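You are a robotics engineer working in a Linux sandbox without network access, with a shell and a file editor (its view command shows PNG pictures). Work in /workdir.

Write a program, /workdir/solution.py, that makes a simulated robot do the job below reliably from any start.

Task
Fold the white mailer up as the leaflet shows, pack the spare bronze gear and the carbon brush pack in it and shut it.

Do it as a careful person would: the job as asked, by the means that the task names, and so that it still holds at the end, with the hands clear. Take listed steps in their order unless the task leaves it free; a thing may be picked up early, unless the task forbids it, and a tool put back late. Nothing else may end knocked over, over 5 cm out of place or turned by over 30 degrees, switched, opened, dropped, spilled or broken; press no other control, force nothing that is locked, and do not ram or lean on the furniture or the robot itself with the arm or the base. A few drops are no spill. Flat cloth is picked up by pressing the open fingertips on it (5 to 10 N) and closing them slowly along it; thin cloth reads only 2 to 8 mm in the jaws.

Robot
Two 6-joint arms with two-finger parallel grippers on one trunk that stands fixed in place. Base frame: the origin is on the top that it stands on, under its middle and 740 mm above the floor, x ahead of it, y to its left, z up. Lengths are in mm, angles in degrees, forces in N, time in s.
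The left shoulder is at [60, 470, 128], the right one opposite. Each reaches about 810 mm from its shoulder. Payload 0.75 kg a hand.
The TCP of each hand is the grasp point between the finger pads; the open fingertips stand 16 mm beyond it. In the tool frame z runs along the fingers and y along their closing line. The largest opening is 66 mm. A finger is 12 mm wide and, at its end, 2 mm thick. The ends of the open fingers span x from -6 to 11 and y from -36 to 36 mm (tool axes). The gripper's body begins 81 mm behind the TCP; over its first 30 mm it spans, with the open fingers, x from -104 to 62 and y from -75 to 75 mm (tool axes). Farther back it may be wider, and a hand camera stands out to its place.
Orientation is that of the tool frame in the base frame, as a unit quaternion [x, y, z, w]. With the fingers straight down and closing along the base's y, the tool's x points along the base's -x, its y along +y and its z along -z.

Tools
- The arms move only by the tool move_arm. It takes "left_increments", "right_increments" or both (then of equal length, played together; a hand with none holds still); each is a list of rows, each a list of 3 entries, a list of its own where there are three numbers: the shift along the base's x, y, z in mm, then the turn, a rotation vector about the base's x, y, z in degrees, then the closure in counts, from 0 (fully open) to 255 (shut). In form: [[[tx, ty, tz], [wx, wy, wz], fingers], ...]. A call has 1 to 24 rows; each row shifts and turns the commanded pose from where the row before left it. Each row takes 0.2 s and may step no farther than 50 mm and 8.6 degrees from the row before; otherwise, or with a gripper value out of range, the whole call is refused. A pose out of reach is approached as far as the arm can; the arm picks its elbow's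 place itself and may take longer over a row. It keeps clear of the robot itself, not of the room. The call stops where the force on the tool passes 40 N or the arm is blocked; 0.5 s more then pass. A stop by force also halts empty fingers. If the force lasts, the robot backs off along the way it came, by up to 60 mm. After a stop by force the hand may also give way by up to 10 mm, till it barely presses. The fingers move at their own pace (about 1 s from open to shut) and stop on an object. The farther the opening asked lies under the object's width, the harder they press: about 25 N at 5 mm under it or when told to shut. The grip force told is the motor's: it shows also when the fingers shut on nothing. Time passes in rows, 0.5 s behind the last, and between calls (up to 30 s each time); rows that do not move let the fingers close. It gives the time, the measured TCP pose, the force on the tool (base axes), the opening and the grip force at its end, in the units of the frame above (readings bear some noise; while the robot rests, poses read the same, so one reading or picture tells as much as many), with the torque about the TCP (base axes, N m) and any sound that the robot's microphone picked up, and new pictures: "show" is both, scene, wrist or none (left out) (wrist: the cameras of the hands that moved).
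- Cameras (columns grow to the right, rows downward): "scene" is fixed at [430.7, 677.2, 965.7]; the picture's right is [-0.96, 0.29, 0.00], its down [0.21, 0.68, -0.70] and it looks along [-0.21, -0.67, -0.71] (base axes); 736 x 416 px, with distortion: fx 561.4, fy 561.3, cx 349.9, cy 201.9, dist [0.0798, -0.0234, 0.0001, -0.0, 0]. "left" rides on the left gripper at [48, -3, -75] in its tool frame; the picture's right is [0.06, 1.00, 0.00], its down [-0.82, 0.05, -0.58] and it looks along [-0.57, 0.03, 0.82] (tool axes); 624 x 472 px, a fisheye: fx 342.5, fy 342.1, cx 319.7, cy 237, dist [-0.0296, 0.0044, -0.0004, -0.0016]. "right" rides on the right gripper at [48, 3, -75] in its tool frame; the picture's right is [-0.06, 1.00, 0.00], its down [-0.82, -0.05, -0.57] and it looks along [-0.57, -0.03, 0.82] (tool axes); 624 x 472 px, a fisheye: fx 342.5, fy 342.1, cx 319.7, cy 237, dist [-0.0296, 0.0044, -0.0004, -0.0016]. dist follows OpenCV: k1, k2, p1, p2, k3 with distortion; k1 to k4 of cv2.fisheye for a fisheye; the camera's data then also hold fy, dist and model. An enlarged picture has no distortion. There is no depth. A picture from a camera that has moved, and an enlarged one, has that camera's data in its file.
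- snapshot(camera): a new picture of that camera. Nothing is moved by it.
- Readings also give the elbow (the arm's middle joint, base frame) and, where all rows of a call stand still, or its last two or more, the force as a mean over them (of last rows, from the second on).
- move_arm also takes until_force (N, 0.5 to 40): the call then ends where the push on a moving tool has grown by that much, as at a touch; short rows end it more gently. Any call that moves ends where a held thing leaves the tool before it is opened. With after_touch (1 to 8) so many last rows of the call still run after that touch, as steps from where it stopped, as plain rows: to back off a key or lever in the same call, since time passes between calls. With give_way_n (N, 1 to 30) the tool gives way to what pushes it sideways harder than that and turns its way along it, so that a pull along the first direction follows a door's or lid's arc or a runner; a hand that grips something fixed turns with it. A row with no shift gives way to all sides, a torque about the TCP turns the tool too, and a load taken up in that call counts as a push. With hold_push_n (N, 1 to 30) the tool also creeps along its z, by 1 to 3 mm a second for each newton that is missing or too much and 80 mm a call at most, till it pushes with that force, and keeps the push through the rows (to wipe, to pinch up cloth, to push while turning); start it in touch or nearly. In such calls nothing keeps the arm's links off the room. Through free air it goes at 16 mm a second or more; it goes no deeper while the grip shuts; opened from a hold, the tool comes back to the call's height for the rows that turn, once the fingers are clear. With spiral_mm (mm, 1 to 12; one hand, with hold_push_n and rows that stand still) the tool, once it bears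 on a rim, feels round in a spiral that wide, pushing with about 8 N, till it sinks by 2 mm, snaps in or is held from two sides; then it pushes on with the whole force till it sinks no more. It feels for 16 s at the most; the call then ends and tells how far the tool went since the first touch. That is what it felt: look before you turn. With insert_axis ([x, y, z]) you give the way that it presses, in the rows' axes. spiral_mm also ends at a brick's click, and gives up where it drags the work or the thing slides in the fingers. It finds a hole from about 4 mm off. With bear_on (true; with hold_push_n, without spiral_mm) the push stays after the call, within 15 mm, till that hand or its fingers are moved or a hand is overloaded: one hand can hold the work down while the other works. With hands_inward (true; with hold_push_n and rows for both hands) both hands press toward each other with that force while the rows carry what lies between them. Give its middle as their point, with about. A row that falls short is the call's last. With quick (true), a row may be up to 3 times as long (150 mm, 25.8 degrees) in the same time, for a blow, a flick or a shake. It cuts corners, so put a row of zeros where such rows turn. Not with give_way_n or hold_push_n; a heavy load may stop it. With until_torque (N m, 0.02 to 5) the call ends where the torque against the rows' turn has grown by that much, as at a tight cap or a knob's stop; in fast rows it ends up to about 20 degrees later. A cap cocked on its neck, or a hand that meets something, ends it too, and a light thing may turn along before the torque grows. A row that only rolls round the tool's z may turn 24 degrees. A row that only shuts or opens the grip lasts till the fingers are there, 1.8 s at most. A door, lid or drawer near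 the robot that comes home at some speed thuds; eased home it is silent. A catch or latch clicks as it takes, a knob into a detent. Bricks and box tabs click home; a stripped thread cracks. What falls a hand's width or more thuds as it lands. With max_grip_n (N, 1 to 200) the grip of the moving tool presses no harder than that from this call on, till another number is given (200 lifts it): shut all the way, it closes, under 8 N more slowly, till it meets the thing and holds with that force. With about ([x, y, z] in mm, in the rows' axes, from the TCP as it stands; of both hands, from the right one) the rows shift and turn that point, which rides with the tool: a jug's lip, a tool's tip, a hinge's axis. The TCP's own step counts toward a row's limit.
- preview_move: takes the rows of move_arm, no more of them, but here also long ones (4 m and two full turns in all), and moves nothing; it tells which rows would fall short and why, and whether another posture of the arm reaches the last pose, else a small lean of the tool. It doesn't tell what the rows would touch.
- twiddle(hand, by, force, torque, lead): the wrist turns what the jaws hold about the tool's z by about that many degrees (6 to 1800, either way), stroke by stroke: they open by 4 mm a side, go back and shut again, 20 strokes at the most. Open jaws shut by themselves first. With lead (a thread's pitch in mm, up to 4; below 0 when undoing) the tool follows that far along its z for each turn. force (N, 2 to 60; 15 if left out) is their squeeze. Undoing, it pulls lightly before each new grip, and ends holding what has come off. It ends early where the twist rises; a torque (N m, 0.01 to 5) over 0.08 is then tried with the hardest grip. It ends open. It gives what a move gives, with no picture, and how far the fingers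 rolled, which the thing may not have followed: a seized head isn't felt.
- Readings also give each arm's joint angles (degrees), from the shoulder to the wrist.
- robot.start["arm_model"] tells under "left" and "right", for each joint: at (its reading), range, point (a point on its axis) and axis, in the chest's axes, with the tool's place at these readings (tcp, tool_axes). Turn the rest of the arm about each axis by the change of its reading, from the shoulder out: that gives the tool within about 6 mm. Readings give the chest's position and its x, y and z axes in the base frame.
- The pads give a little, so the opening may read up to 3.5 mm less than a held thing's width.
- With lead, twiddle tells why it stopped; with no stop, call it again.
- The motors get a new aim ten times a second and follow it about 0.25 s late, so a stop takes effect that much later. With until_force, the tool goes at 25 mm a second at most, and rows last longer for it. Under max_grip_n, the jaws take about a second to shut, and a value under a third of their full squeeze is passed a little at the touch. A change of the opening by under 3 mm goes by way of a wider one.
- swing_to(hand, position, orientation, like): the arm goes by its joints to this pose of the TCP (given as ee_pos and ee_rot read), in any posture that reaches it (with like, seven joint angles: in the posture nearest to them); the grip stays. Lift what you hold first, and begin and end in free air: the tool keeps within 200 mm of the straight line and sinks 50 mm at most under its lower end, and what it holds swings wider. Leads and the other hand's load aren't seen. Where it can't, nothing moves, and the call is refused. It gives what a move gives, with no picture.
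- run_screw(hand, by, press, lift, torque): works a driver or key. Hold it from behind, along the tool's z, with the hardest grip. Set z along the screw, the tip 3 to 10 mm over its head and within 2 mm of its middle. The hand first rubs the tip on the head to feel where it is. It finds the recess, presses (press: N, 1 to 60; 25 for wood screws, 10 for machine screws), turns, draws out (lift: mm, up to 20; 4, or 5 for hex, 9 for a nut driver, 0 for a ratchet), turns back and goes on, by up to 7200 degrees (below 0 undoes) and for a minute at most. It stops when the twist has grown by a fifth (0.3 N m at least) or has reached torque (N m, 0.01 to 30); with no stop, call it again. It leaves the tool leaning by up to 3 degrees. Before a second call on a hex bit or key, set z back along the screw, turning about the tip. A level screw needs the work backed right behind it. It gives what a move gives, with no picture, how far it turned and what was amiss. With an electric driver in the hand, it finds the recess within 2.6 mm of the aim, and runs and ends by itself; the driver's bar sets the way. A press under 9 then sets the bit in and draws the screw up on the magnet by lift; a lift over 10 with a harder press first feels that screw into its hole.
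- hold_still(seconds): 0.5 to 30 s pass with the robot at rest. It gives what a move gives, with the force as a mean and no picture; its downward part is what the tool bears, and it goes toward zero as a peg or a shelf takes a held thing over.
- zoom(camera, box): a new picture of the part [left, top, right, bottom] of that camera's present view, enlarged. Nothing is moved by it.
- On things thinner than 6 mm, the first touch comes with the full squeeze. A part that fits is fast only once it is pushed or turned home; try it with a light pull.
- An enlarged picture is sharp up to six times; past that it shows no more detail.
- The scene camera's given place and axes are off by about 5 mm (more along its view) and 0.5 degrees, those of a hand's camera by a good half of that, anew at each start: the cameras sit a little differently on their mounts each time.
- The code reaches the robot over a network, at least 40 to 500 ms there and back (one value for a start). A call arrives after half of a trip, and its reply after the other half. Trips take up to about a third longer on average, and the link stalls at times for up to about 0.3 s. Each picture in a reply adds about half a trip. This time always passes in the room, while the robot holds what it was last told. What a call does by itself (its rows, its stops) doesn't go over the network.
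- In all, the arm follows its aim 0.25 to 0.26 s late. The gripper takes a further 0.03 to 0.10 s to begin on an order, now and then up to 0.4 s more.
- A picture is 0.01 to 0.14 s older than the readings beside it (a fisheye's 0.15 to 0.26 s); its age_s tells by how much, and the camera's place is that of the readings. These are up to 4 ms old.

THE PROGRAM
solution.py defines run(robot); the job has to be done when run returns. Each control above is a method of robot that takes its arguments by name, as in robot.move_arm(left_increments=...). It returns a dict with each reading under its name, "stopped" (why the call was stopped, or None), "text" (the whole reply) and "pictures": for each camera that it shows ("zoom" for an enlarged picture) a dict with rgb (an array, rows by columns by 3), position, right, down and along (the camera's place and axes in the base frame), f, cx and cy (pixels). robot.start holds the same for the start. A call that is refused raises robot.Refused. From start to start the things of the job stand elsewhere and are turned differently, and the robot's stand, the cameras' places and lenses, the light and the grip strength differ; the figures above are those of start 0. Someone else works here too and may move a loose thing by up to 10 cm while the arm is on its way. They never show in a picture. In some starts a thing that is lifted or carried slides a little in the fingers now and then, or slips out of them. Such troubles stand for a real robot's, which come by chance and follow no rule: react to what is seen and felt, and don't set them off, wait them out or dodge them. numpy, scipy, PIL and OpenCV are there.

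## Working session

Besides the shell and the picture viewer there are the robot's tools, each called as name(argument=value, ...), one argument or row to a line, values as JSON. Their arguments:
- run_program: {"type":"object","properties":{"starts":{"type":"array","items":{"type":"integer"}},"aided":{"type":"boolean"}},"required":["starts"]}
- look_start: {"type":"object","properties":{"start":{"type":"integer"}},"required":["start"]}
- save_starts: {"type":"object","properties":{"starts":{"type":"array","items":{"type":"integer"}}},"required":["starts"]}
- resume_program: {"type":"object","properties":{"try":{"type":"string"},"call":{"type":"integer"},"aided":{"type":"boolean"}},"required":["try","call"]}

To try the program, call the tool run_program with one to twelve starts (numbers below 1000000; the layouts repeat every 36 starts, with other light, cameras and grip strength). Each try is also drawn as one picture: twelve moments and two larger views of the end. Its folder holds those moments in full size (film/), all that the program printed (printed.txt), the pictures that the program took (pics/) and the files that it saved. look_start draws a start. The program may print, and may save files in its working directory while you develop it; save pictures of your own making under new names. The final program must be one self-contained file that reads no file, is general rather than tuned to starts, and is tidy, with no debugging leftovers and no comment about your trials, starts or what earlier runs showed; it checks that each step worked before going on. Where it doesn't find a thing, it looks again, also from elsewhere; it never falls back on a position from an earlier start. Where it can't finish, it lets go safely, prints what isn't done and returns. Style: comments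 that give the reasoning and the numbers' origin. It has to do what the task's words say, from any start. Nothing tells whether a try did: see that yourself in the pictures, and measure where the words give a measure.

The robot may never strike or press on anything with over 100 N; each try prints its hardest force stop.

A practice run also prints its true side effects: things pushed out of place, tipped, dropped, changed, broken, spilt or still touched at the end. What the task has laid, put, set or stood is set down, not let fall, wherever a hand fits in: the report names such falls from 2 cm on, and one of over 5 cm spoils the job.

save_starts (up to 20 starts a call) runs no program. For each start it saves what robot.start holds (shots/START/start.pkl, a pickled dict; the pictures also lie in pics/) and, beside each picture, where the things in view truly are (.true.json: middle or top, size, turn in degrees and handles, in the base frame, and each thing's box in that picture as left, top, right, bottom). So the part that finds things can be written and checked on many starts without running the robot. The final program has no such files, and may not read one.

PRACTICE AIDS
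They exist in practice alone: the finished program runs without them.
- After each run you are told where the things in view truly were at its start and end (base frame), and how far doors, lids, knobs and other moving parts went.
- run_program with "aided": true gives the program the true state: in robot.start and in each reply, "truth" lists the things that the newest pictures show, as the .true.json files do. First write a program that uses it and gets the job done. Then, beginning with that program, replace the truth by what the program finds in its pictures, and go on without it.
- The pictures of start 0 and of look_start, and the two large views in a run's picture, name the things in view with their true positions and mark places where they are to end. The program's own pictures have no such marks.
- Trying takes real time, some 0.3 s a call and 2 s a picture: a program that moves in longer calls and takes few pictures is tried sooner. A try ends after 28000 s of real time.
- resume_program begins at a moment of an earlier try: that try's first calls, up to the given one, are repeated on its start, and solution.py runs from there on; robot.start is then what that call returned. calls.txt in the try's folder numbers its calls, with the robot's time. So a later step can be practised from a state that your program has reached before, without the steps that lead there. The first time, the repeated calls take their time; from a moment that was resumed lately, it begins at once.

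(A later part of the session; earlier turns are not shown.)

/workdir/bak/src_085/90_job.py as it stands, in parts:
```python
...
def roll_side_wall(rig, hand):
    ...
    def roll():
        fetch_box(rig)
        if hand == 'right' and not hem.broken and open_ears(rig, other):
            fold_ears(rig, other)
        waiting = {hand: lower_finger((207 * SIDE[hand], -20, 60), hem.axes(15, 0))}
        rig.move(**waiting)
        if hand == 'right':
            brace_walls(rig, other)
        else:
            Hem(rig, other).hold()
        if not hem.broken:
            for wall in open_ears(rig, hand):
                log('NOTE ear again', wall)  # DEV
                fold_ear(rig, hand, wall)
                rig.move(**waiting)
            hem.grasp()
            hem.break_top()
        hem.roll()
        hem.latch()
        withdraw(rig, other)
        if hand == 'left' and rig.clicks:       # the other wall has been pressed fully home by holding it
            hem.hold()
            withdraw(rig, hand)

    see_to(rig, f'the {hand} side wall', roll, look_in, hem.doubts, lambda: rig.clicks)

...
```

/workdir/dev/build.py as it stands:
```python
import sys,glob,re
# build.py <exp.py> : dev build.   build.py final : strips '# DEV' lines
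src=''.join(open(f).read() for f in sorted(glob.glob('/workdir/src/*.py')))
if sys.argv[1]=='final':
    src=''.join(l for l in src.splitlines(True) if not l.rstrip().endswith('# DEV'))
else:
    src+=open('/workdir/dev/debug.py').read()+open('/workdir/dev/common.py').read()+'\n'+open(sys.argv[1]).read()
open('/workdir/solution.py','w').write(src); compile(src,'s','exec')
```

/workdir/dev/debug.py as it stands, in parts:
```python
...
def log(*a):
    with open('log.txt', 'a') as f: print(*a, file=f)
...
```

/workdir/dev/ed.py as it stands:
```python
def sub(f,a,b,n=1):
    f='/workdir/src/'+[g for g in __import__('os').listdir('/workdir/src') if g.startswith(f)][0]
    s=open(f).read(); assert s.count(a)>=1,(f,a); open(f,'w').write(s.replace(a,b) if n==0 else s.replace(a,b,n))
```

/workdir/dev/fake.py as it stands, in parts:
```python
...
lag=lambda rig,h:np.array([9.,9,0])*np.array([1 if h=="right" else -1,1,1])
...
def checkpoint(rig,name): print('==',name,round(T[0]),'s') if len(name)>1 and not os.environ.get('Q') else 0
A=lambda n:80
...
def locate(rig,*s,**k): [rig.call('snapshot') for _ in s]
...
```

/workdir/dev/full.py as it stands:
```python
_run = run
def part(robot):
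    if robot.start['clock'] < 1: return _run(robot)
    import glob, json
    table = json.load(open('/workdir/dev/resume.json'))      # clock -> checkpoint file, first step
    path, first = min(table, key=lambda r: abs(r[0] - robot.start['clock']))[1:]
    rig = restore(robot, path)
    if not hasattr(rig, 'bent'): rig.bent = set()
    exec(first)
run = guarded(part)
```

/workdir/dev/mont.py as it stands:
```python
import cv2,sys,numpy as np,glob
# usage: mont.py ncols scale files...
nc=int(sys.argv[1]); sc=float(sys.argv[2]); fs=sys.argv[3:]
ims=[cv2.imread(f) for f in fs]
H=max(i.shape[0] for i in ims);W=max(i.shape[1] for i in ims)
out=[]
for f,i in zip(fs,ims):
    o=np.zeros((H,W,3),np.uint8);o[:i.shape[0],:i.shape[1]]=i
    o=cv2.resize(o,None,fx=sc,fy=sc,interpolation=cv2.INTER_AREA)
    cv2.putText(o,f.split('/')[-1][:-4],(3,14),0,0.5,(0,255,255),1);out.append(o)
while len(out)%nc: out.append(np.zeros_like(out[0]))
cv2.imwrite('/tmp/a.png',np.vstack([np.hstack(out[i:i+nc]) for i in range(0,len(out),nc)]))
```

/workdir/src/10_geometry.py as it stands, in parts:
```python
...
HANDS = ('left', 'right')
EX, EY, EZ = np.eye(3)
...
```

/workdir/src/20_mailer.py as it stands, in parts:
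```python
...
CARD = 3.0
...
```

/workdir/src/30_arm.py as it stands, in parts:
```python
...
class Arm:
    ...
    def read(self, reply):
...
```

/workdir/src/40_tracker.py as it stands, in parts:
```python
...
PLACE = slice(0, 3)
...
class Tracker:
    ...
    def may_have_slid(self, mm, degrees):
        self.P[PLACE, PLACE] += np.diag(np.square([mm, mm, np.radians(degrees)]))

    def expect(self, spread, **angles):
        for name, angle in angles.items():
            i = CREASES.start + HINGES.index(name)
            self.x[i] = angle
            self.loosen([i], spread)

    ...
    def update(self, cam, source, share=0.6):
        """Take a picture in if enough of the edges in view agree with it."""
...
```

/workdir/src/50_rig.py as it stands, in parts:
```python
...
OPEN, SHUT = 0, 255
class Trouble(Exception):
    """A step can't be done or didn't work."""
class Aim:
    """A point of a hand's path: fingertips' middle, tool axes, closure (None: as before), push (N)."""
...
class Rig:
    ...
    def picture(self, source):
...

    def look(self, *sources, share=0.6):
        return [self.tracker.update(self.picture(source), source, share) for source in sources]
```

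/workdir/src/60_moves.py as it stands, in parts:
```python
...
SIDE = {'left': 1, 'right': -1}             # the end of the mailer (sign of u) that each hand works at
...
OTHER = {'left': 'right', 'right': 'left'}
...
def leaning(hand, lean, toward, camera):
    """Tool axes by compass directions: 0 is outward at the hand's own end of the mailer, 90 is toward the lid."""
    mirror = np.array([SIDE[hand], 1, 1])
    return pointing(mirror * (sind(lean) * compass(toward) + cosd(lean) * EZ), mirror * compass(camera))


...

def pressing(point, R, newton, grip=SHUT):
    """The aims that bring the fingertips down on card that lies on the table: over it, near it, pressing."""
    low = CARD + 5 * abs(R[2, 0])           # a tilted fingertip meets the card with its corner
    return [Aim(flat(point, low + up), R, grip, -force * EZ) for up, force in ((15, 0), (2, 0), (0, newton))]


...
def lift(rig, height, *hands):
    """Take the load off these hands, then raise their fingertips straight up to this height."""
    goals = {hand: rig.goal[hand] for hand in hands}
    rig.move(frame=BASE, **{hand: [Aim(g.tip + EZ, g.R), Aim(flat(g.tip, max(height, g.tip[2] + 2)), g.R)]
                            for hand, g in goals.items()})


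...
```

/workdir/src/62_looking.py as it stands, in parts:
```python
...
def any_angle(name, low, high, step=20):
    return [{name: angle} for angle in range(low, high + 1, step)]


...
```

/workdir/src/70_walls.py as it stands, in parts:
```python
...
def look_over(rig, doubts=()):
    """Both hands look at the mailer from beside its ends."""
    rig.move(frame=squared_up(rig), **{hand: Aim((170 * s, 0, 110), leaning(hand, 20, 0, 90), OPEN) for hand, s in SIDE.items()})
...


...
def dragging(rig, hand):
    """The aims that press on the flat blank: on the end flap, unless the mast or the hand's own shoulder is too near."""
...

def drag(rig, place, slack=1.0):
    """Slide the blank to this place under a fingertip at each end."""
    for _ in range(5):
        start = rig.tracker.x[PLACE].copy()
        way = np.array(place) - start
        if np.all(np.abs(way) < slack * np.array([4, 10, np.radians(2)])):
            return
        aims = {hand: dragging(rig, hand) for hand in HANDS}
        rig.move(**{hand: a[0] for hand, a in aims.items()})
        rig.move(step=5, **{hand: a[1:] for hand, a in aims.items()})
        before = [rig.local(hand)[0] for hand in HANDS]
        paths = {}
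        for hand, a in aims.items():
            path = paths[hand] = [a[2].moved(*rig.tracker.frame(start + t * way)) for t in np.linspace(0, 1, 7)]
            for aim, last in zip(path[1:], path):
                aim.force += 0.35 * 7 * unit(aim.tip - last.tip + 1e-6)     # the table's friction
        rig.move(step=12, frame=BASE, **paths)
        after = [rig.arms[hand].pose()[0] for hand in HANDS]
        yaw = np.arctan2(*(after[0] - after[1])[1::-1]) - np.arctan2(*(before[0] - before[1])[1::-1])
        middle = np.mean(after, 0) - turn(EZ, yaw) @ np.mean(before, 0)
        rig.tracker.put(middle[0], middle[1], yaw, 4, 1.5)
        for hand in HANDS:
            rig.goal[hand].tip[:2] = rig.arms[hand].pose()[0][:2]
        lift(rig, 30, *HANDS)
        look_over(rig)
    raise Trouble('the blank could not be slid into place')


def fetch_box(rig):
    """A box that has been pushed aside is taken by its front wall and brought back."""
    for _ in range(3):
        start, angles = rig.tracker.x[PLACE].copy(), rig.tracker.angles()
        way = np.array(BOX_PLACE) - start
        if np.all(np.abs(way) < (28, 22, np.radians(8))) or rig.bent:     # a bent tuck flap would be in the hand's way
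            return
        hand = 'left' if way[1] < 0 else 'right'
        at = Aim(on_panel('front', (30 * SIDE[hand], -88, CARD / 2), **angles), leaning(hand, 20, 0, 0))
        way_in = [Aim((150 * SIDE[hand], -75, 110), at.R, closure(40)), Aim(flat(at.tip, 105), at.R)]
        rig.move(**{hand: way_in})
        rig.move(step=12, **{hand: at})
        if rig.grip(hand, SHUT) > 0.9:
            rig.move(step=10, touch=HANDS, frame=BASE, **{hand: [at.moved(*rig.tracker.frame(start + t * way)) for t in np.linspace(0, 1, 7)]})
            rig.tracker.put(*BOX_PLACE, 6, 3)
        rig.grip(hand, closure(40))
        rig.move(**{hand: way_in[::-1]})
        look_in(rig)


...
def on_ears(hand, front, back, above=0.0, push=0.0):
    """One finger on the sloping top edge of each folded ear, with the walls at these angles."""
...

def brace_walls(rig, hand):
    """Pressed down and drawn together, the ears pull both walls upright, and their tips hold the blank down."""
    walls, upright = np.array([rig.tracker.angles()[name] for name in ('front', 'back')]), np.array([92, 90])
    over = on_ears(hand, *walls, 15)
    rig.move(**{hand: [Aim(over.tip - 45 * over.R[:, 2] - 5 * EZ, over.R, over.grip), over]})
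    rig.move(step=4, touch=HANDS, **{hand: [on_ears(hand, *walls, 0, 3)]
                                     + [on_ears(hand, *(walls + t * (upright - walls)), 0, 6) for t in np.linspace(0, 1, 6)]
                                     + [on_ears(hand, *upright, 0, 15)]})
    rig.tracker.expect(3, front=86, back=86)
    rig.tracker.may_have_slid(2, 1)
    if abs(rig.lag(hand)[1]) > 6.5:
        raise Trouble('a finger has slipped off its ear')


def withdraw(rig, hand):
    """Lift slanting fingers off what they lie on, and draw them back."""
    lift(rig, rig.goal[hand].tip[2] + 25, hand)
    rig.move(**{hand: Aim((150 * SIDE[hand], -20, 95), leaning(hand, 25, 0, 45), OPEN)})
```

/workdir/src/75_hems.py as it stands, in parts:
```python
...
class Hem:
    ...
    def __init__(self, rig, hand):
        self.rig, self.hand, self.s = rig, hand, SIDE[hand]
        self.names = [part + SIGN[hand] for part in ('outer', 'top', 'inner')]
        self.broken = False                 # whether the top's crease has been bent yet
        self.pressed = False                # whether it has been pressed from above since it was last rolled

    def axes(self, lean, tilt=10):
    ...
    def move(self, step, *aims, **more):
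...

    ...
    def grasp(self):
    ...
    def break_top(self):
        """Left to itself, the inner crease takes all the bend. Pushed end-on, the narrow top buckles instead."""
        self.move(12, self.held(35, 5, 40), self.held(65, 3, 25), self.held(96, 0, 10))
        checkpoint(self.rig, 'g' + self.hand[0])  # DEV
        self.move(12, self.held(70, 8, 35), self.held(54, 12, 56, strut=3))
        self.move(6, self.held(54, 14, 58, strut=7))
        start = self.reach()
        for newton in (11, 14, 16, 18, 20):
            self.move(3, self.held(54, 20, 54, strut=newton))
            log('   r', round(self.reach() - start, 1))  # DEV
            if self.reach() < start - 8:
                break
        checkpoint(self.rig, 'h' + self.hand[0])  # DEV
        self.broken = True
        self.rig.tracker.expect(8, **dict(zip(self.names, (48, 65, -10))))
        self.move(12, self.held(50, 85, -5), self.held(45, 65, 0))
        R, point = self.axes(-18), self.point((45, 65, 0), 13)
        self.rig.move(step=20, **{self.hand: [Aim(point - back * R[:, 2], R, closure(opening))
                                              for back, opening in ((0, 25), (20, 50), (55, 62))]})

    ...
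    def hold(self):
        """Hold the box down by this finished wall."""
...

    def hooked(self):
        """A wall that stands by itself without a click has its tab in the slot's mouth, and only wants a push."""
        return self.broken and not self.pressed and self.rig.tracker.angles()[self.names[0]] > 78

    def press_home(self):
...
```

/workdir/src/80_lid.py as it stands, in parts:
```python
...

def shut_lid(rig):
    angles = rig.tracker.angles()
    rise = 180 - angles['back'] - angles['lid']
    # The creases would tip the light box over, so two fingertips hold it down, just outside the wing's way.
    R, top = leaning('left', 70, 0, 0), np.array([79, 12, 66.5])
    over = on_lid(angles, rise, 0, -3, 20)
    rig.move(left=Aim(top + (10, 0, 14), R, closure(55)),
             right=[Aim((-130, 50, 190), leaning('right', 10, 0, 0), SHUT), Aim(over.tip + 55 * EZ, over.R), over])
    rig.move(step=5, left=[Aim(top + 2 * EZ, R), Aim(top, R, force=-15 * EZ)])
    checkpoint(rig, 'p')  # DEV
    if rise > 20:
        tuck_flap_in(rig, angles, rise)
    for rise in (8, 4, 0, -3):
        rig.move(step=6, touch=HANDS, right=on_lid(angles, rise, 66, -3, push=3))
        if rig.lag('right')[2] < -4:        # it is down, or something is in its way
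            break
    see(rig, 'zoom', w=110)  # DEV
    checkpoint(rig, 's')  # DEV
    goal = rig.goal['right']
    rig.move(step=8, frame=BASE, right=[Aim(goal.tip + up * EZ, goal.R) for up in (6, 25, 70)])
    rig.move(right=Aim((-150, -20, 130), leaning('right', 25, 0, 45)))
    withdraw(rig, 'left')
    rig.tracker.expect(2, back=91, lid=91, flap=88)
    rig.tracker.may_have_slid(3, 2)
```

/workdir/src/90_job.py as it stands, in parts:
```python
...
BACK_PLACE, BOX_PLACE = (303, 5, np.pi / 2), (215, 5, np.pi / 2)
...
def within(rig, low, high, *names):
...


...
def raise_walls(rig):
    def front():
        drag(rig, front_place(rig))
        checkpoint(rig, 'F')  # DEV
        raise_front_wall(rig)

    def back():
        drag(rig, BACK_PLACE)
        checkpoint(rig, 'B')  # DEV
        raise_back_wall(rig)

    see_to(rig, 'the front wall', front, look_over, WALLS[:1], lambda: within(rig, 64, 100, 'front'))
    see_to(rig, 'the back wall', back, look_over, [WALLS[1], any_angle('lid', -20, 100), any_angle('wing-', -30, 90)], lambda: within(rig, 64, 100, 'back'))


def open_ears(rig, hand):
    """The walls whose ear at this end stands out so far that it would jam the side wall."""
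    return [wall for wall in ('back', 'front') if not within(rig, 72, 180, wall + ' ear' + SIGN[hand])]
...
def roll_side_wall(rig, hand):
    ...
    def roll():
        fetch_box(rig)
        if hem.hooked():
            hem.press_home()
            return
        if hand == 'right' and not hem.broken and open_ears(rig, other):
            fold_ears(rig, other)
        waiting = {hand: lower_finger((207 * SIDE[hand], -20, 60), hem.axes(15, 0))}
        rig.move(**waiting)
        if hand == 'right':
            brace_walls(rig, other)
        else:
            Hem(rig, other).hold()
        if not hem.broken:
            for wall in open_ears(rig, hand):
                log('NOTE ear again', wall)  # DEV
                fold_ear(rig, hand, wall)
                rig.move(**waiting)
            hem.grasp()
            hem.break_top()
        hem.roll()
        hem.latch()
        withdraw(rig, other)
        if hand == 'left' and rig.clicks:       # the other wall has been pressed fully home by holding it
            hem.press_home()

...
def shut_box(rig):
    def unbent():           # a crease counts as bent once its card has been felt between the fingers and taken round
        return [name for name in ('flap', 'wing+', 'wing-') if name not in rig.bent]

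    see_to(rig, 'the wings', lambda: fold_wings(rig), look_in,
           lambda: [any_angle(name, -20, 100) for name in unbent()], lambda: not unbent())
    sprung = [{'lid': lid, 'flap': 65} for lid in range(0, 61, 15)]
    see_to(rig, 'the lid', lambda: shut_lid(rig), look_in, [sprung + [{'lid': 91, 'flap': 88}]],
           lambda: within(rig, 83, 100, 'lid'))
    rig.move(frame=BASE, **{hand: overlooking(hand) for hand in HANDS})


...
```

```bash
cd /workdir; ls runs/086_start301/ runs/086_start301/film; ls runs/086_start301/pics | grep -E "^(38|39|40)"; f=runs/086_start301/log.txt; n=$(grep -n "checkpoint p call 388" $f | head -1 | cut -d: -f1); sed -n "$((n+5)),$((n+16))p" $f | cut -c1-200;  sed -n 383,400p runs/086_start301/calls.txt | cut -c1-200
```

```text
runs/086_start301/:
calls.txt
ck_B.pkl
ck_F.pkl
ck_back_wall.pkl
ck_brush_pack.pkl
ck_bu.pkl
ck_bv.pkl
ck_bw.pkl
ck_f.pkl
ck_front_wall.pkl
ck_gear.pkl
ck_gl.pkl
ck_gr.pkl
ck_hl.pkl
ck_hr.pkl
ck_left_ears.pkl
ck_left_side_wall.pkl
ck_lid.pkl
ck_making_room.pkl
ck_ol.pkl
ck_or.pkl
ck_p.pkl
ck_pl.pkl
ck_pr.pkl
ck_q.pkl
ck_right_ears.pkl
ck_right_side_wall.pkl
ck_s.pkl
ck_v.pkl
ck_wings.pkl
film
film.png
log.txt
m003_scene.jpg
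m006_left.jpg
m007_right.jpg
m010_left.jpg
m011_right.jpg
m014_left.jpg
m015_right.jpg
m018_left.jpg
m019_right.jpg
m022_left.jpg
m023_right.jpg
m042_left.jpg
m042_right.jpg
m052_left.jpg
m052_right.jpg
m060_left.jpg
m060_right.jpg
m066_right.jpg
m077_left.jpg
m077_right.jpg
m086_left.jpg
m086_right.jpg
m092_right.jpg
m100_right.jpg
m121_right.jpg
m131_left.jpg
m131_right.jpg
m140_left.jpg
m140_right.jpg
m156_left.jpg
m156_right.jpg
m176_left.jpg
m176_right.jpg
m183_right.jpg
m191_right.jpg
m225_left.jpg
m225_right.jpg
m232_left.jpg
m240_left.jpg
m278_left.jpg
m278_right.jpg
m302_left.jpg
m302_right.jpg
m339_left.jpg
m339_right.jpg
m365_left.jpg
m365_right.jpg
m385_left.jpg
m385_right.jpg
m405_left.jpg
m405_right.jpg
m406_left.jpg
m406_right.jpg
m406_scene.jpg
m418_left.jpg
m418_right.jpg
m430_left.jpg
m430_right.jpg
pics
printed.txt
q006.npy
q007.npy
q010.npy
q011.npy
q014.npy
q015.npy
q018.npy
q019.npy
q022.npy
q023.npy
q026.npy
q027.npy
q031.npy
q035.npy
q038.npy
q041.npy
q042.npy
q051.npy
q052.npy
q059.npy
q060.npy
q066.npy
q076.npy
q077.npy
q085.npy
q086.npy
q092.npy
q100.npy
q121.npy
q130.npy
q131.npy
q139.npy
q140.npy
q155.npy
q156.npy
q175.npy
q176.npy
q183.npy
q191.npy
q224.npy
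q225.npy
q232.npy
q240.npy
q277.npy
q278.npy
q284.npy
q297.npy
q301.npy
q302.npy
q308.npy
q317.npy
q321.npy
q334.npy
q338.npy
q339.npy
q364.npy
q365.npy
q384.npy
q385.npy
q404.npy
q405.npy
q417.npy
q418.npy
q429.npy
q430.npy
rec.pkl
solution.py
x042.pkl
x052.pkl
x060.pkl
x066.pkl
x077.pkl
x086.pkl
x092.pkl
x131.pkl
x140.pkl
x156.pkl
x176.pkl
x183.pkl
x225.pkl
x232.pkl
x278.pkl
x302.pkl
x339.pkl
x365.pkl
x385.pkl
x405.pkl
x418.pkl
x430.pkl

runs/086_start301/film:
00_0s.png
01_42s.png
02_75s.png
03_111s.png
04_161s.png
05_229s.png
06_322s.png
07_467s.png
08_647s.png
09_758s.png
10_889s.png
11_965s.png
382_right.json
382_right.png
386_left.json
386_left.png
387_right.json
387_right.png
388_zoom.json
388_zoom.png
#392 see zoom | 
#393 878s/1489 R[  9.6 -42.   74.5] e[-0.4  2.2 -1.1] F[13 -6 -1] w59.4 | lid=82 flap=49
#394 880s/1492 R[  9.5 -44.6  71.6] e[-0.5  3.8 -0.1] F[11 -5  1] | lid=83
#395 881s/1494 R[  9.8 -46.2  68.3] e[-0.2  2.7  1.1] F[-3  3 10] | lid=85 flap=36
#396 882s/1496 R[ 10.4 -46.4  67.9] e[0.4 2.8 5.2] F[-5  2 15] | M(249,21,1) y118 t0 flap=31
#397 see zoom | 
== checkpoint s call 397 882s M(249,21) y118 back=91 front=86 be-=89 fe-=89 i-=85 w-=103 o-=90 t-=94 lid=85 be+=89 fe+=89 i+=85 w+=96 o+=90 t+=95 flap=31
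#398 886s/1505 R[  9.2 -51.  134.7] e[-0.8 -1.8  2. ] F[ 2 -2 -7] | lid=51 flap=49
#399 889s/1509 R[-150.4  -20.8  130.8] e[-0.4 -0.8  0.8] F[ 8 -7  0] | 
#400 891s/1514 L[78.8 11.6 91.9] e[-0.2 -0.4  0.4] F[  0   1 -10] w54.9 | M(250,21,1) y117 t0 w+=102 lid=40
#401 894s/1518 L[151.3 -20.3  95.1] e[ 1.3 -0.3  0.1] F[ 6  7 -2] | M(254,21,1) y115 t0 w+=96
#402 896s/1519 L[159.9 -19.6  95. ] e[-0.1  0.4  0. ] F[-9 -5 -2] R[-161.   -21.5   93.7] e[-1.  -1.5 -1.3] F[1 0 5] | 
383 854.9 s hold_still
384 855.3 s snapshot
385 856.0 s snapshot
386 857.0 s zoom
387 861.9 s move_arm
388 864.4 s move_arm
389 868.5 s move_arm
390 871.5 s move_arm
391 874.9 s move_arm
392 875.3 s zoom
393 878.5 s move_arm
394 880.2 s move_arm
395 881.4 s move_arm
396 882.5 s move_arm
397 883.0 s zoom
398 886.2 s move_arm
399 889.0 s move_arm
400 891.1 s move_arm
```

```bash
cd /workdir; python3 dev/mont.py 2 1.0 runs/086_start301/pics/382_zoom.png runs/086_start301/pics/388_zoom.png runs/086_start301/pics/393_zoom.png runs/086_start301/film/10_889s.png 2>&1 | tail -1; ls runs/086_start301/pics | grep zoom.png | tail -8
```

```text
AttributeError: 'NoneType' object has no attribute 'shape'
267_zoom.png
324_zoom.png
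349_zoom.png
388_zoom.png
416_zoom.png
437_zoom.png
443_zoom.png
448_zoom.png
```

```bash
cd /workdir; ls runs/086_start301/pics | grep png | tail -22 | tr '\n' ' '; python3 dev/mont.py 2 1.0 runs/086_start301/pics/437_zoom.png runs/086_start301/pics/443_zoom.png runs/086_start301/pics/448_zoom.png runs/086_start301/film/10_889s.png 2>&1 | tail -1
```

```text
354_right.png 364_right.png 368_right.png 382_right.png 386_left.png 387_right.png 388_zoom.png 414_left.png 415_right.png 416_zoom.png 435_left.png 436_right.png 437_zoom.png 443_zoom.png 448_zoom.png 456_left.png 457_right.png 458_scene.png 469_left.png 470_right.png 481_left.png 482_right.png 
```

View /tmp/a.png

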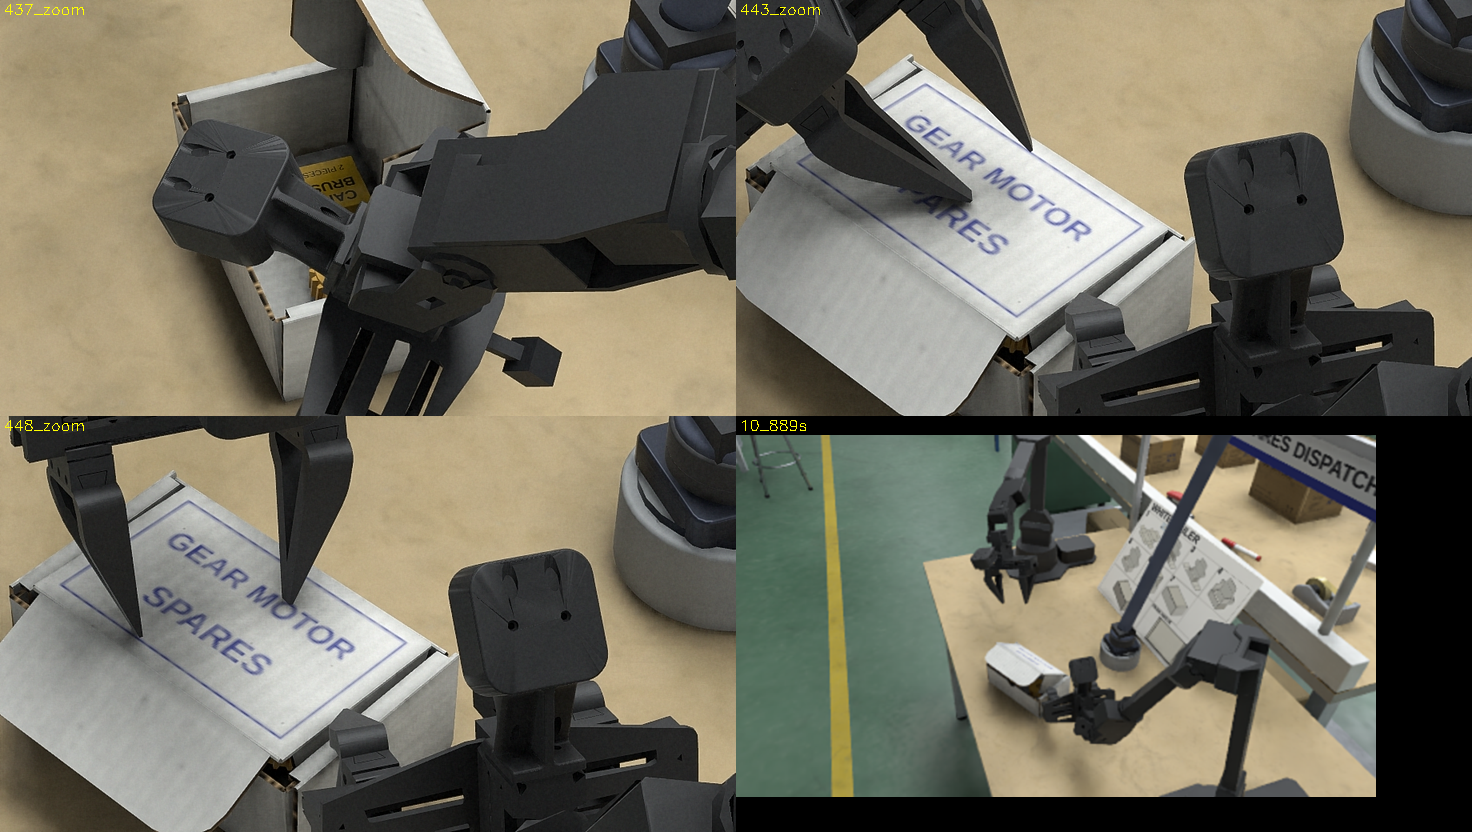

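```bash
cd /workdir; cat > /tmp/e.py <<'E'
exec(open('/workdir/dev/ed.py').read())
s=open('/workdir/src/70_walls.py').read()
a=s.index('def brace_walls'); b=s.index('def withdraw')
s=s[:a]+'''def brace_walls(rig, hand):
    """Pressed down and drawn together, the ears pull both walls upright, and their tips hold the blank down.

    The more loaded finger takes its wall farther, by some 4 degrees for each mm that the hand is off the middle.
    Past square, a wall's edge would catch the side wall's top; then the walls are spread and braced anew.
    """
    upright, shift = np.array([92, 90]), 0.0

    def walls():
        return np.array([rig.tracker.angles()[name] for name in ('front', 'back')])

    def at(angles, above=0.0, push=0.0):
        aim = on_ears(hand, *angles, above, push)
        aim.tip[1] += shift
        return aim

    over = at(walls(), 15)
    rig.move(**{hand: Aim(over.tip - 45 * over.R[:, 2] - 5 * EZ, over.R, over.grip)})
    for tries_left in (2, 1, 0):
        rig.move(**{hand: at(walls(), 15)})
        rig.move(step=4, touch=HANDS, **{hand: [at(walls(), 0, 3)] + [at(w, 0, 6) for w in np.linspace(walls(), upright, 6)] + [at(upright, 0, 15)]})
        rig.tracker.expect(3, front=88, back=88)
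        rig.tracker.may_have_slid(2, 1)
        if abs(rig.lag(hand)[1]) > 6.5:
            raise Trouble('a finger has slipped off its ear')
        locate(rig, OTHER[hand], share=.5)
        front, back = walls()
        log('NOTE brace', round(front), round(back), 'true', A('front wall'), A('back wall'), 'shift', round(shift, 1))  # DEV
        if not tries_left or (front < 93 and 82.5 < back < 90.5):
            return
        rig.move(step=4, touch=HANDS, **{hand: [at(w, 0, 6) for w in np.linspace(upright, upright - 15, 5)] + [at(upright - 15, 15)]})
        shift += (front - back - 1) / 4
        rig.tracker.expect(4, front=77, back=73)
        rig.tracker.may_have_slid(2, 1)
        locate(rig, OTHER[hand], share=.5)


'''+s[b:]
open('/workdir/src/70_walls.py','w').write(s)

sub('70','''def drag(rig, place, slack=1.0):
    """Slide the blank to this place under a fingertip at each end."""''','''def on_side_wall(rig, hand):
    """The aims that press on a finished side wall's top, with the hand leaning out of the lid's way."""
    return pressing((80 * SIDE[hand], -15), leaning(hand, 35, 0, 90), 6, height=61)


def drag(rig, place, slack=1.0, grasp=dragging, look=look_over):
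    """Slide the mailer to this place under a fingertip at each end."""''')
sub('70','''        aims = {hand: dragging(rig, hand) for hand in HANDS}
        rig.move(**{hand: a[0] for hand, a in aims.items()})''','''        aims = {hand: grasp(rig, hand) for hand in HANDS}
        rig.move(**{hand: a[0] for hand, a in aims.items()})''')
sub('70','''        lift(rig, 30, *HANDS)
        look_over(rig)
    raise Trouble('the blank could not be slid into place')''','''        lift(rig, after[0][2] + 27, *HANDS)
        look(rig)
    raise Trouble('the mailer could not be slid into place')''')
sub('70','''    """A box that has been pushed aside is taken by its front wall and brought back."""
    for _ in range(3):
        start, angles = rig.tracker.x[PLACE].copy(), rig.tracker.angles()
        way = np.array(BOX_PLACE) - start
        if np.all(np.abs(way) < (28, 22, np.radians(8))) or rig.bent:     # a bent tuck flap would be in the hand's way
            return
''','''    """A box that has been pushed aside is brought back: by its front wall, unless the bent tuck flap is in the way."""
    for _ in range(3):
        start, angles = rig.tracker.x[PLACE].copy(), rig.tracker.angles()
        way = np.array(BOX_PLACE) - start
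        if np.all(np.abs(way) < (28, 22, np.radians(8))):
            return
        if rig.bent:
            drag(rig, BOX_PLACE, 3, on_side_wall, look_in)
            return
''')
sub('60','''def pressing(point, R, newton, grip=SHUT):
    """The aims that bring the fingertips down on card that lies on the table: over it, near it, pressing."""
    low = CARD + 5 * abs(R[2, 0]) ''','''def pressing(point, R, newton, grip=SHUT, height=CARD):
    """The aims that bring the fingertips down on level card: over it, near it, pressing."""
    low = height + 5 * abs(R[2, 0]) ''')
sub('80','''def shut_lid(rig):
    angles''','''def shut_lid(rig):
    fetch_box(rig)
    angles''')
sub('80','np.array([79, 12, 66.5])','np.array([77.5, 12, 66.5])')
# hems
sub('75','''        self.pressed = False                # whether it has been pressed from above since it was last rolled
''','')
sub('75','''        self.pressed = False
        self.rig.tracker.expect(8''','''        self.rig.tracker.expect(8''')
s=open('/workdir/src/75_hems.py').read(); s=s[:s.index('\n    def hooked')]; open('/workdir/src/75_hems.py','w').write(s)
sub('90','''        if hem.hooked():
            hem.press_home()
            return
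''','')
sub('90','''            hem.press_home()

    see_to''','''            hem.hold()
            withdraw(rig, hand)

    see_to''')
sub('90','''any_angle('wing-', -30, 90)], lambda: within(rig, 64, 100, 'back'))
''','''any_angle('wing-', -30, 90)], lambda: within(rig, 64, 100, 'back'))
    if within(rig, -30, 30, 'lid'):         # an unbent crease stays straight; the pictures easily mistake a small bend
        rig.tracker.expect(1, lid=0)
        rig.tracker.expect(3, **{'wing+': 0, 'wing-': -2})
''')
sub('90','''    sprung = [''','''    if int(rig.robot.start['left_ee_pos'][0] * 10) % 3 == 0: log('NOTE shove'); drag(rig, (250, 22, np.radians(112)), 3, on_side_wall, look_in); checkpoint(rig, 'shoved')  # DEV
    sprung = [''')
E
python3 /tmp/e.py; tail -12 src/75_hems.py; grep -n "witnesses\|\.look(" src/*.py | cut -c1-140; python3 dev/build.py dev/full.py; Q=1 python3 dev/fake.py 13 | tail -5
```

```text
            tracker.expect(.5, **dict(zip(self.names, self.LATCHED)), **{wall + ' ear' + SIGN[self.hand]: 89.5 for wall in ('front', 'back')})
            tracker.expect(2.5, front=86, back=88)
            return ears('left') if self.hand == 'right' else []     # the bracing fingers may have bent these
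        shapes = ((48, 65, -10), (55, 55, 55), (50, 28, 72), self.LATCHED) if self.broken else ((0, 0, 0), (8, 3, 25), (30, 5, 30), (50, 5, 30))
        return [[dict(zip(self.names, angles)) for angles in shapes], *STANDING, *ears('left')]

    def hold(self):
        """Hold the box down by this finished wall."""
        top = np.array([80 * self.s, -5, 61.5])
        over = lying(self.hand, top + 15 * EZ, 45, lean=66)
        self.rig.move(**{self.hand: [Aim(over.tip - 20 * over.R[:, 2] + 10 * EZ, over.R, over.grip), over]})
        self.move(5, lying(self.hand, top + 2 * EZ, 45, lean=66), lying(self.hand, top, 45, 15, 66))
src/50_rig.py:29:    witnesses = ()                          # the cameras that agreed at the last look
src/60_moves.py:136:            flap.look(rig, hand)
src/60_moves.py:144:        flap.look(rig, hand)
src/62_looking.py:40:    rig.witnesses = read_creases(tracker, cams, doubts, share)
src/62_looking.py:42:        if rig.witnesses:
src/62_looking.py:54:        rig.witnesses = read_creases(tracker, cams, doubts, share - .1)
src/62_looking.py:55:    if not rig.witnesses:
src/70_walls.py:176:    rig.look('right')
#302  l jointstep -23
The mailer is folded, packed and shut.
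time 616
NOTE brace 88 88 true 80 80 shift 0.0
NOTE done
```

```bash
cd /workdir; cat > /tmp/e.py <<'E'
exec(open('/workdir/dev/ed.py').read())
sub('70','leaning(hand, 35, 0, 90), 6, height=61)','leaning(hand, 35, -20, 90), 6, height=61)')
s=open('/workdir/src/62_looking.py').read().replace('rig.witnesses','witnesses'); open('/workdir/src/62_looking.py','w').write(s)
sub('50','''    witnesses = ()                          # the cameras that agreed at the last look
''','')
sub('50','''
    def look(self, *sources, share=0.6):
        return [self.tracker.update(self.picture(source), source, share) for source in sources]
''','')
sub('70',"rig.look('right')","rig.tracker.update(rig.picture('right'), 'right')")
E
python3 /tmp/e.py; python3 dev/build.py dev/full.py; Q=1 python3 dev/fake.py 13 | tail -4
```

```text
The mailer is folded, packed and shut.
time 616
NOTE brace 88 88 true 80 80 shift 0.0
NOTE done
```

run_program(
  starts=[306,307,309,310,311,312,315,317,319,321,323,332],
  aided=true,
)

```text
start 306: the program ran to its end; ended at 791 s after 420 calls; force stops 0; side effects: none; picture: runs/087_start306/film.png
truly, at the start (base frame, mm): white mailer middle [177.0, 11.0, 2.0], turned 75.0 degrees; spare bronze gear middle [119.0, -224.0, 8.0], turned 170.0 degrees; white mailer inside top [173.0, 12.0, 3.0], turned 75.0 degrees; carbon brush pack middle [20.0, -177.0, 9.0], turned -100.0 degrees; white mailer right inner wall middle [223.0, 182.0, 2.0], turned to -0.0 degrees (shut 90.0, open 0.0)
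truly, at the end (base frame, mm): white mailer middle [226.0, 2.0, 2.0], turned 88.0 degrees; white mailer right wall top middle [228.0, 82.0, 59.0], turned to 95.3 degrees (shut 90.0, open 0.0); white mailer left wall top middle [224.0, -78.0, 59.0], turned to 94.9 degrees (shut 90.0, open 0.0); white mailer right outer wall middle [228.0, 86.0, 31.0], turned to 89.5 degrees (shut 90.0, open 0.0); white mailer right front ear middle [258.0, 82.0, 31.0], turned to 89.4 degrees (shut 90.0, open 0.0); white mailer left outer wall middle [224.0, -81.0, 31.0], turned to 89.5 degrees (shut 90.0, open 0.0); white mailer right lid wing middle [227.0, 72.0, 36.0], turned to 95.4 degrees (shut 90.0, open 0.0); white mailer right inner wall middle [228.0, 79.0, 31.0], turned to 84.0 degrees (shut 90.0, open 0.0); white mailer left front ear middle [254.0, -79.0, 31.0], turned to 89.4 degrees (shut 90.0, open 0.0); white mailer left inner wall middle [224.0, -74.0, 31.0], turned to 84.3 degrees (shut 90.0, open 0.0); white mailer left lid wing middle [223.0, -65.0, 37.0], turned to 103.0 degrees (shut 90.0, open 0.0); white mailer lid middle [226.0, 2.0, 57.0], turned to 91.4 degrees (shut 90.0, open 0.0); white mailer back wall middle [178.0, 4.0, 31.0], turned to 91.3 degrees (shut 90.0, open 0.0); white mailer tuck flap middle [273.0, 1.0, 29.0], turned to 88.0 degrees (shut 90.0, open 0.0); white mailer front wall middle [277.0, 1.0, 30.0], turned to 85.1 degrees (shut 90.0, open 0.0)
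truly, parts that move: white mailer right inner wall turns from 90 (shut) to 0 (open) degrees: -0 at the start, -24.5 to 111 on the way, 84 at the end; white mailer right wall top turns from 90 (shut) to 0 (open) degrees: -0 at the start, -0.4 to 104.1 on the way, 95.3 at the end; white mailer left inner wall turns from 90 (shut) to 0 (open) degrees: -0 at the start, -50.8 to 108.6 on the way, 84.3 at the end; white mailer left front ear turns from 90 (shut) to 0 (open) degrees: -0 at the start, -19.9 to 172 on the way, 89.4 at the end; white mailer right outer wall turns from 90 (shut) to 0 (open) degrees: -0 at the start, -0.7 to 90.4 on the way, 89.5 at the end; white mailer left wall top turns from 90 (shut) to 0 (open) degrees: -0 at the start, -0.4 to 128.2 on the way, 94.9 at the end; white mailer right back ear turns from 90 (shut) to 0 (open) degrees: 0 at the start, -14.3 to 165.4 on the way, 89.4 at the end; white mailer left outer wall turns from 90 (shut) to 0 (open) degrees: -0 at the start, -0.1 to 90.4 on the way, 89.5 at the end
The mailer is folded, packed and shut.

start 307: the program ran to its end; ended at 722 s after 414 calls; force stops 0; side effects: none; picture: runs/087_start307/film.png
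truly, at the start (base frame, mm): white mailer middle [158.0, 55.0, 2.0], turned 58.0 degrees; spare bronze gear middle [46.0, -159.0, 8.0], turned -162.0 degrees; white mailer inside top [154.0, 57.0, 3.0], turned 58.0 degrees; carbon brush pack middle [144.0, -238.0, 9.0], turned -65.0 degrees; white mailer front wall middle [224.0, 14.0, 2.0], turned to 0.0 degrees (shut 90.0, open 0.0); white mailer right front ear middle [276.0, 101.0, 2.0], turned to -0.0 degrees (shut 90.0, open 0.0); white mailer left front ear middle [170.0, -72.0, 2.0], turned to -0.0 degrees (shut 90.0, open 0.0); white mailer right outer wall middle [216.0, 150.0, 2.0], turned to -0.0 degrees (shut 90.0, open 0.0); white mailer right wall top middle [233.0, 178.0, 2.0], turned to -0.0 degrees (shut 90.0, open 0.0); white mailer left outer wall middle [99.0, -41.0, 2.0], turned to -0.0 degrees (shut 90.0, open 0.0); white mailer right inner wall middle [250.0, 205.0, 2.0], turned to -0.0 degrees (shut 90.0, open 0.0); white mailer left wall top middle [82.0, -69.0, 2.0], turned to -0.0 degrees (shut 90.0, open 0.0); white mailer back wall middle [91.0, 95.0, 2.0], turned to -0.0 degrees (shut 90.0, open 0.0); white mailer right back ear middle [145.0, 181.0, 2.0], turned to 0.0 degrees (shut 90.0, open 0.0); white mailer left inner wall middle [66.0, -96.0, 2.0], turned to -0.0 degrees (shut 90.0, open 0.0); white mailer left back ear middle [40.0, 8.0, 2.0], turned to 0.0 degrees (shut 90.0, open 0.0)
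truly, at the end (base frame, mm): white mailer middle [221.0, 2.0, 2.0], turned 91.0 degrees; spare bronze gear middle [226.0, 28.0, 11.0], turned -168.0 degrees; white mailer inside top [217.0, 2.0, 3.0], turned 91.0 degrees; carbon brush pack middle [228.0, -27.0, 11.0], turned -178.0 degrees; white mailer right lid wing middle [217.0, 73.0, 86.0], turned to 93.5 degrees (shut 90.0, open 0.0); white mailer left lid wing middle [220.0, -65.0, 86.0], turned to 103.2 degrees (shut 90.0, open 0.0); white mailer right wall top middle [219.0, 82.0, 59.0], turned to 95.3 degrees (shut 90.0, open 0.0); white mailer left wall top middle [223.0, -78.0, 59.0], turned to 94.4 degrees (shut 90.0, open 0.0); white mailer right outer wall middle [219.0, 86.0, 31.0], turned to 89.5 degrees (shut 90.0, open 0.0); white mailer left outer wall middle [223.0, -81.0, 31.0], turned to 89.5 degrees (shut 90.0, open 0.0); white mailer right front ear middle [249.0, 83.0, 31.0], turned to 89.4 degrees (shut 90.0, open 0.0); white mailer right inner wall middle [219.0, 78.0, 31.0], turned to 84.0 degrees (shut 90.0, open 0.0); white mailer left front ear middle [253.0, -77.0, 31.0], turned to 89.4 degrees (shut 90.0, open 0.0); white mailer left inner wall middle [223.0, -74.0, 31.0], turned to 84.8 degrees (shut 90.0, open 0.0); white mailer tuck flap middle [254.0, 3.0, 131.0], turned to 64.0 degrees (shut 90.0, open 0.0); white mailer lid middle [201.0, 2.0, 98.0], turned to 34.8 degrees (shut 90.0, open 0.0)
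truly, parts that move: white mailer front wall turns from 90 (shut) to 0 (open) degrees: 0 at the start, 0 to 144.8 on the way, 85 at the end; white mailer right front ear turns from 90 (shut) to 0 (open) degrees: -0 at the start, -20.8 to 172 on the way, 89.4 at the end; white mailer left front ear turns from 90 (shut) to 0 (open) degrees: -0 at the start, -20 to 172 on the way, 89.4 at the end; white mailer right outer wall turns from 90 (shut) to 0 (open) degrees: -0 at the start, -0.8 to 90.3 on the way, 89.5 at the end; white mailer right wall top turns from 90 (shut) to 0 (open) degrees: -0 at the start, -0.6 to 113.1 on the way, 95.3 at the end; white mailer left outer wall turns from 90 (shut) to 0 (open) degrees: -0 at the start, -0.1 to 90.4 on the way, 89.5 at the end; white mailer right inner wall turns from 90 (shut) to 0 (open) degrees: -0 at the start, -34.9 to 97 on the way, 84 at the end; white mailer left wall top turns from 90 (shut) to 0 (open) degrees: -0 at the start, -0.3 to 127 on the way, 94.4 at the end
The mailer is folded, packed and shut.

start 309: the program ran to its end; ended at 761 s after 371 calls; force stops 0; side effects: none; picture: runs/087_start309/film.png
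truly, at the start (base frame, mm): white mailer middle [189.0, -2.0, 2.0], turned 111.0 degrees; spare bronze gear middle [-1.0, -263.0, 8.0], turned 57.0 degrees; white mailer inside top [185.0, -3.0, 3.0], turned 111.0 degrees; carbon brush pack middle [235.0, -359.0, 9.0], turned 130.0 degrees; white mailer left inner wall middle [252.0, -166.0, 2.0], turned to -0.0 degrees (shut 90.0, open 0.0); white mailer left wall top middle [241.0, -137.0, 2.0], turned to -0.0 degrees (shut 90.0, open 0.0); white mailer left outer wall middle [229.0, -107.0, 2.0], turned to -0.0 degrees (shut 90.0, open 0.0); white mailer left back ear middle [154.0, -124.0, 2.0], turned to 0.0 degrees (shut 90.0, open 0.0); white mailer left front ear middle [296.0, -69.0, 2.0], turned to -0.0 degrees (shut 90.0, open 0.0); white mailer left lid wing middle [78.0, -144.0, 2.0], turned to 0.0 degrees (shut 90.0, open 0.0)
truly, at the end (base frame, mm): white mailer middle [228.0, 9.0, 2.0], turned 91.0 degrees; white mailer right wall top middle [226.0, 89.0, 59.0], turned to 95.2 degrees (shut 90.0, open 0.0); white mailer left wall top middle [230.0, -71.0, 59.0], turned to 94.8 degrees (shut 90.0, open 0.0); white mailer right outer wall middle [226.0, 92.0, 31.0], turned to 89.5 degrees (shut 90.0, open 0.0); white mailer right front ear middle [256.0, 90.0, 31.0], turned to 89.4 degrees (shut 90.0, open 0.0); white mailer right inner wall middle [226.0, 85.0, 31.0], turned to 84.0 degrees (shut 90.0, open 0.0); white mailer right lid wing middle [225.0, 78.0, 36.0], turned to 96.6 degrees (shut 90.0, open 0.0); white mailer left outer wall middle [230.0, -75.0, 31.0], turned to 89.5 degrees (shut 90.0, open 0.0); white mailer left inner wall middle [230.0, -68.0, 31.0], turned to 84.5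 degrees (shut 90.0, open 0.0); white mailer left front ear middle [260.0, -71.0, 31.0], turned to 89.4 degrees (shut 90.0, open 0.0); white mailer left lid wing middle [228.0, -59.0, 37.0], turned to 103.1 degrees (shut 90.0, open 0.0); white mailer lid middle [228.0, 9.0, 57.0], turned to 91.4 degrees (shut 90.0, open 0.0); white mailer tuck flap middle [274.0, 10.0, 29.0], turned to 88.0 degrees (shut 90.0, open 0.0); white mailer front wall middle [279.0, 10.0, 30.0], turned to 85.1 degrees (shut 90.0, open 0.0); white mailer back wall middle [180.0, 8.0, 31.0], turned to 91.3 degrees (shut 90.0, open 0.0)
truly, parts that move: white mailer left inner wall turns from 90 (shut) to 0 (open) degrees: -0 at the start, -49 to 108.1 on the way, 84.5 at the end; white mailer left wall top turns from 90 (shut) to 0 (open) degrees: -0 at the start, -0.1 to 126.3 on the way, 94.8 at the end; white mailer left outer wall turns from 90 (shut) to 0 (open) degrees: -0 at the start, -0.1 to 90.4 on the way, 89.5 at the end; white mailer left back ear turns from 90 (shut) to 0 (open) degrees: 0 at the start, -16 to 167.5 on the way, 89.4 at the end; white mailer left front ear turns from 90 (shut) to 0 (open) degrees: -0 at the start, -22 to 172 on the way, 89.4 at the end; white mailer left lid wing turns from 90 (shut) to 0 (open) degrees: 0 at the start, -42.4 to 172 on the way, 103.1 at the end; white mailer right inner wall turns from 90 (shut) to 0 (open) degrees: -0 at the start, -41.1 to 110.8 on the way, 84 at the end; white mailer right front ear turns from 90 (shut) to 0 (open) degrees: -0 at the start, -22 to 172 on the way, 89.4 at the end
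The mailer is folded, packed and shut.

start 310: the program ran to its end; ended at 740 s after 433 calls; force stops 0; side effects: none; picture: runs/087_start310/film.png
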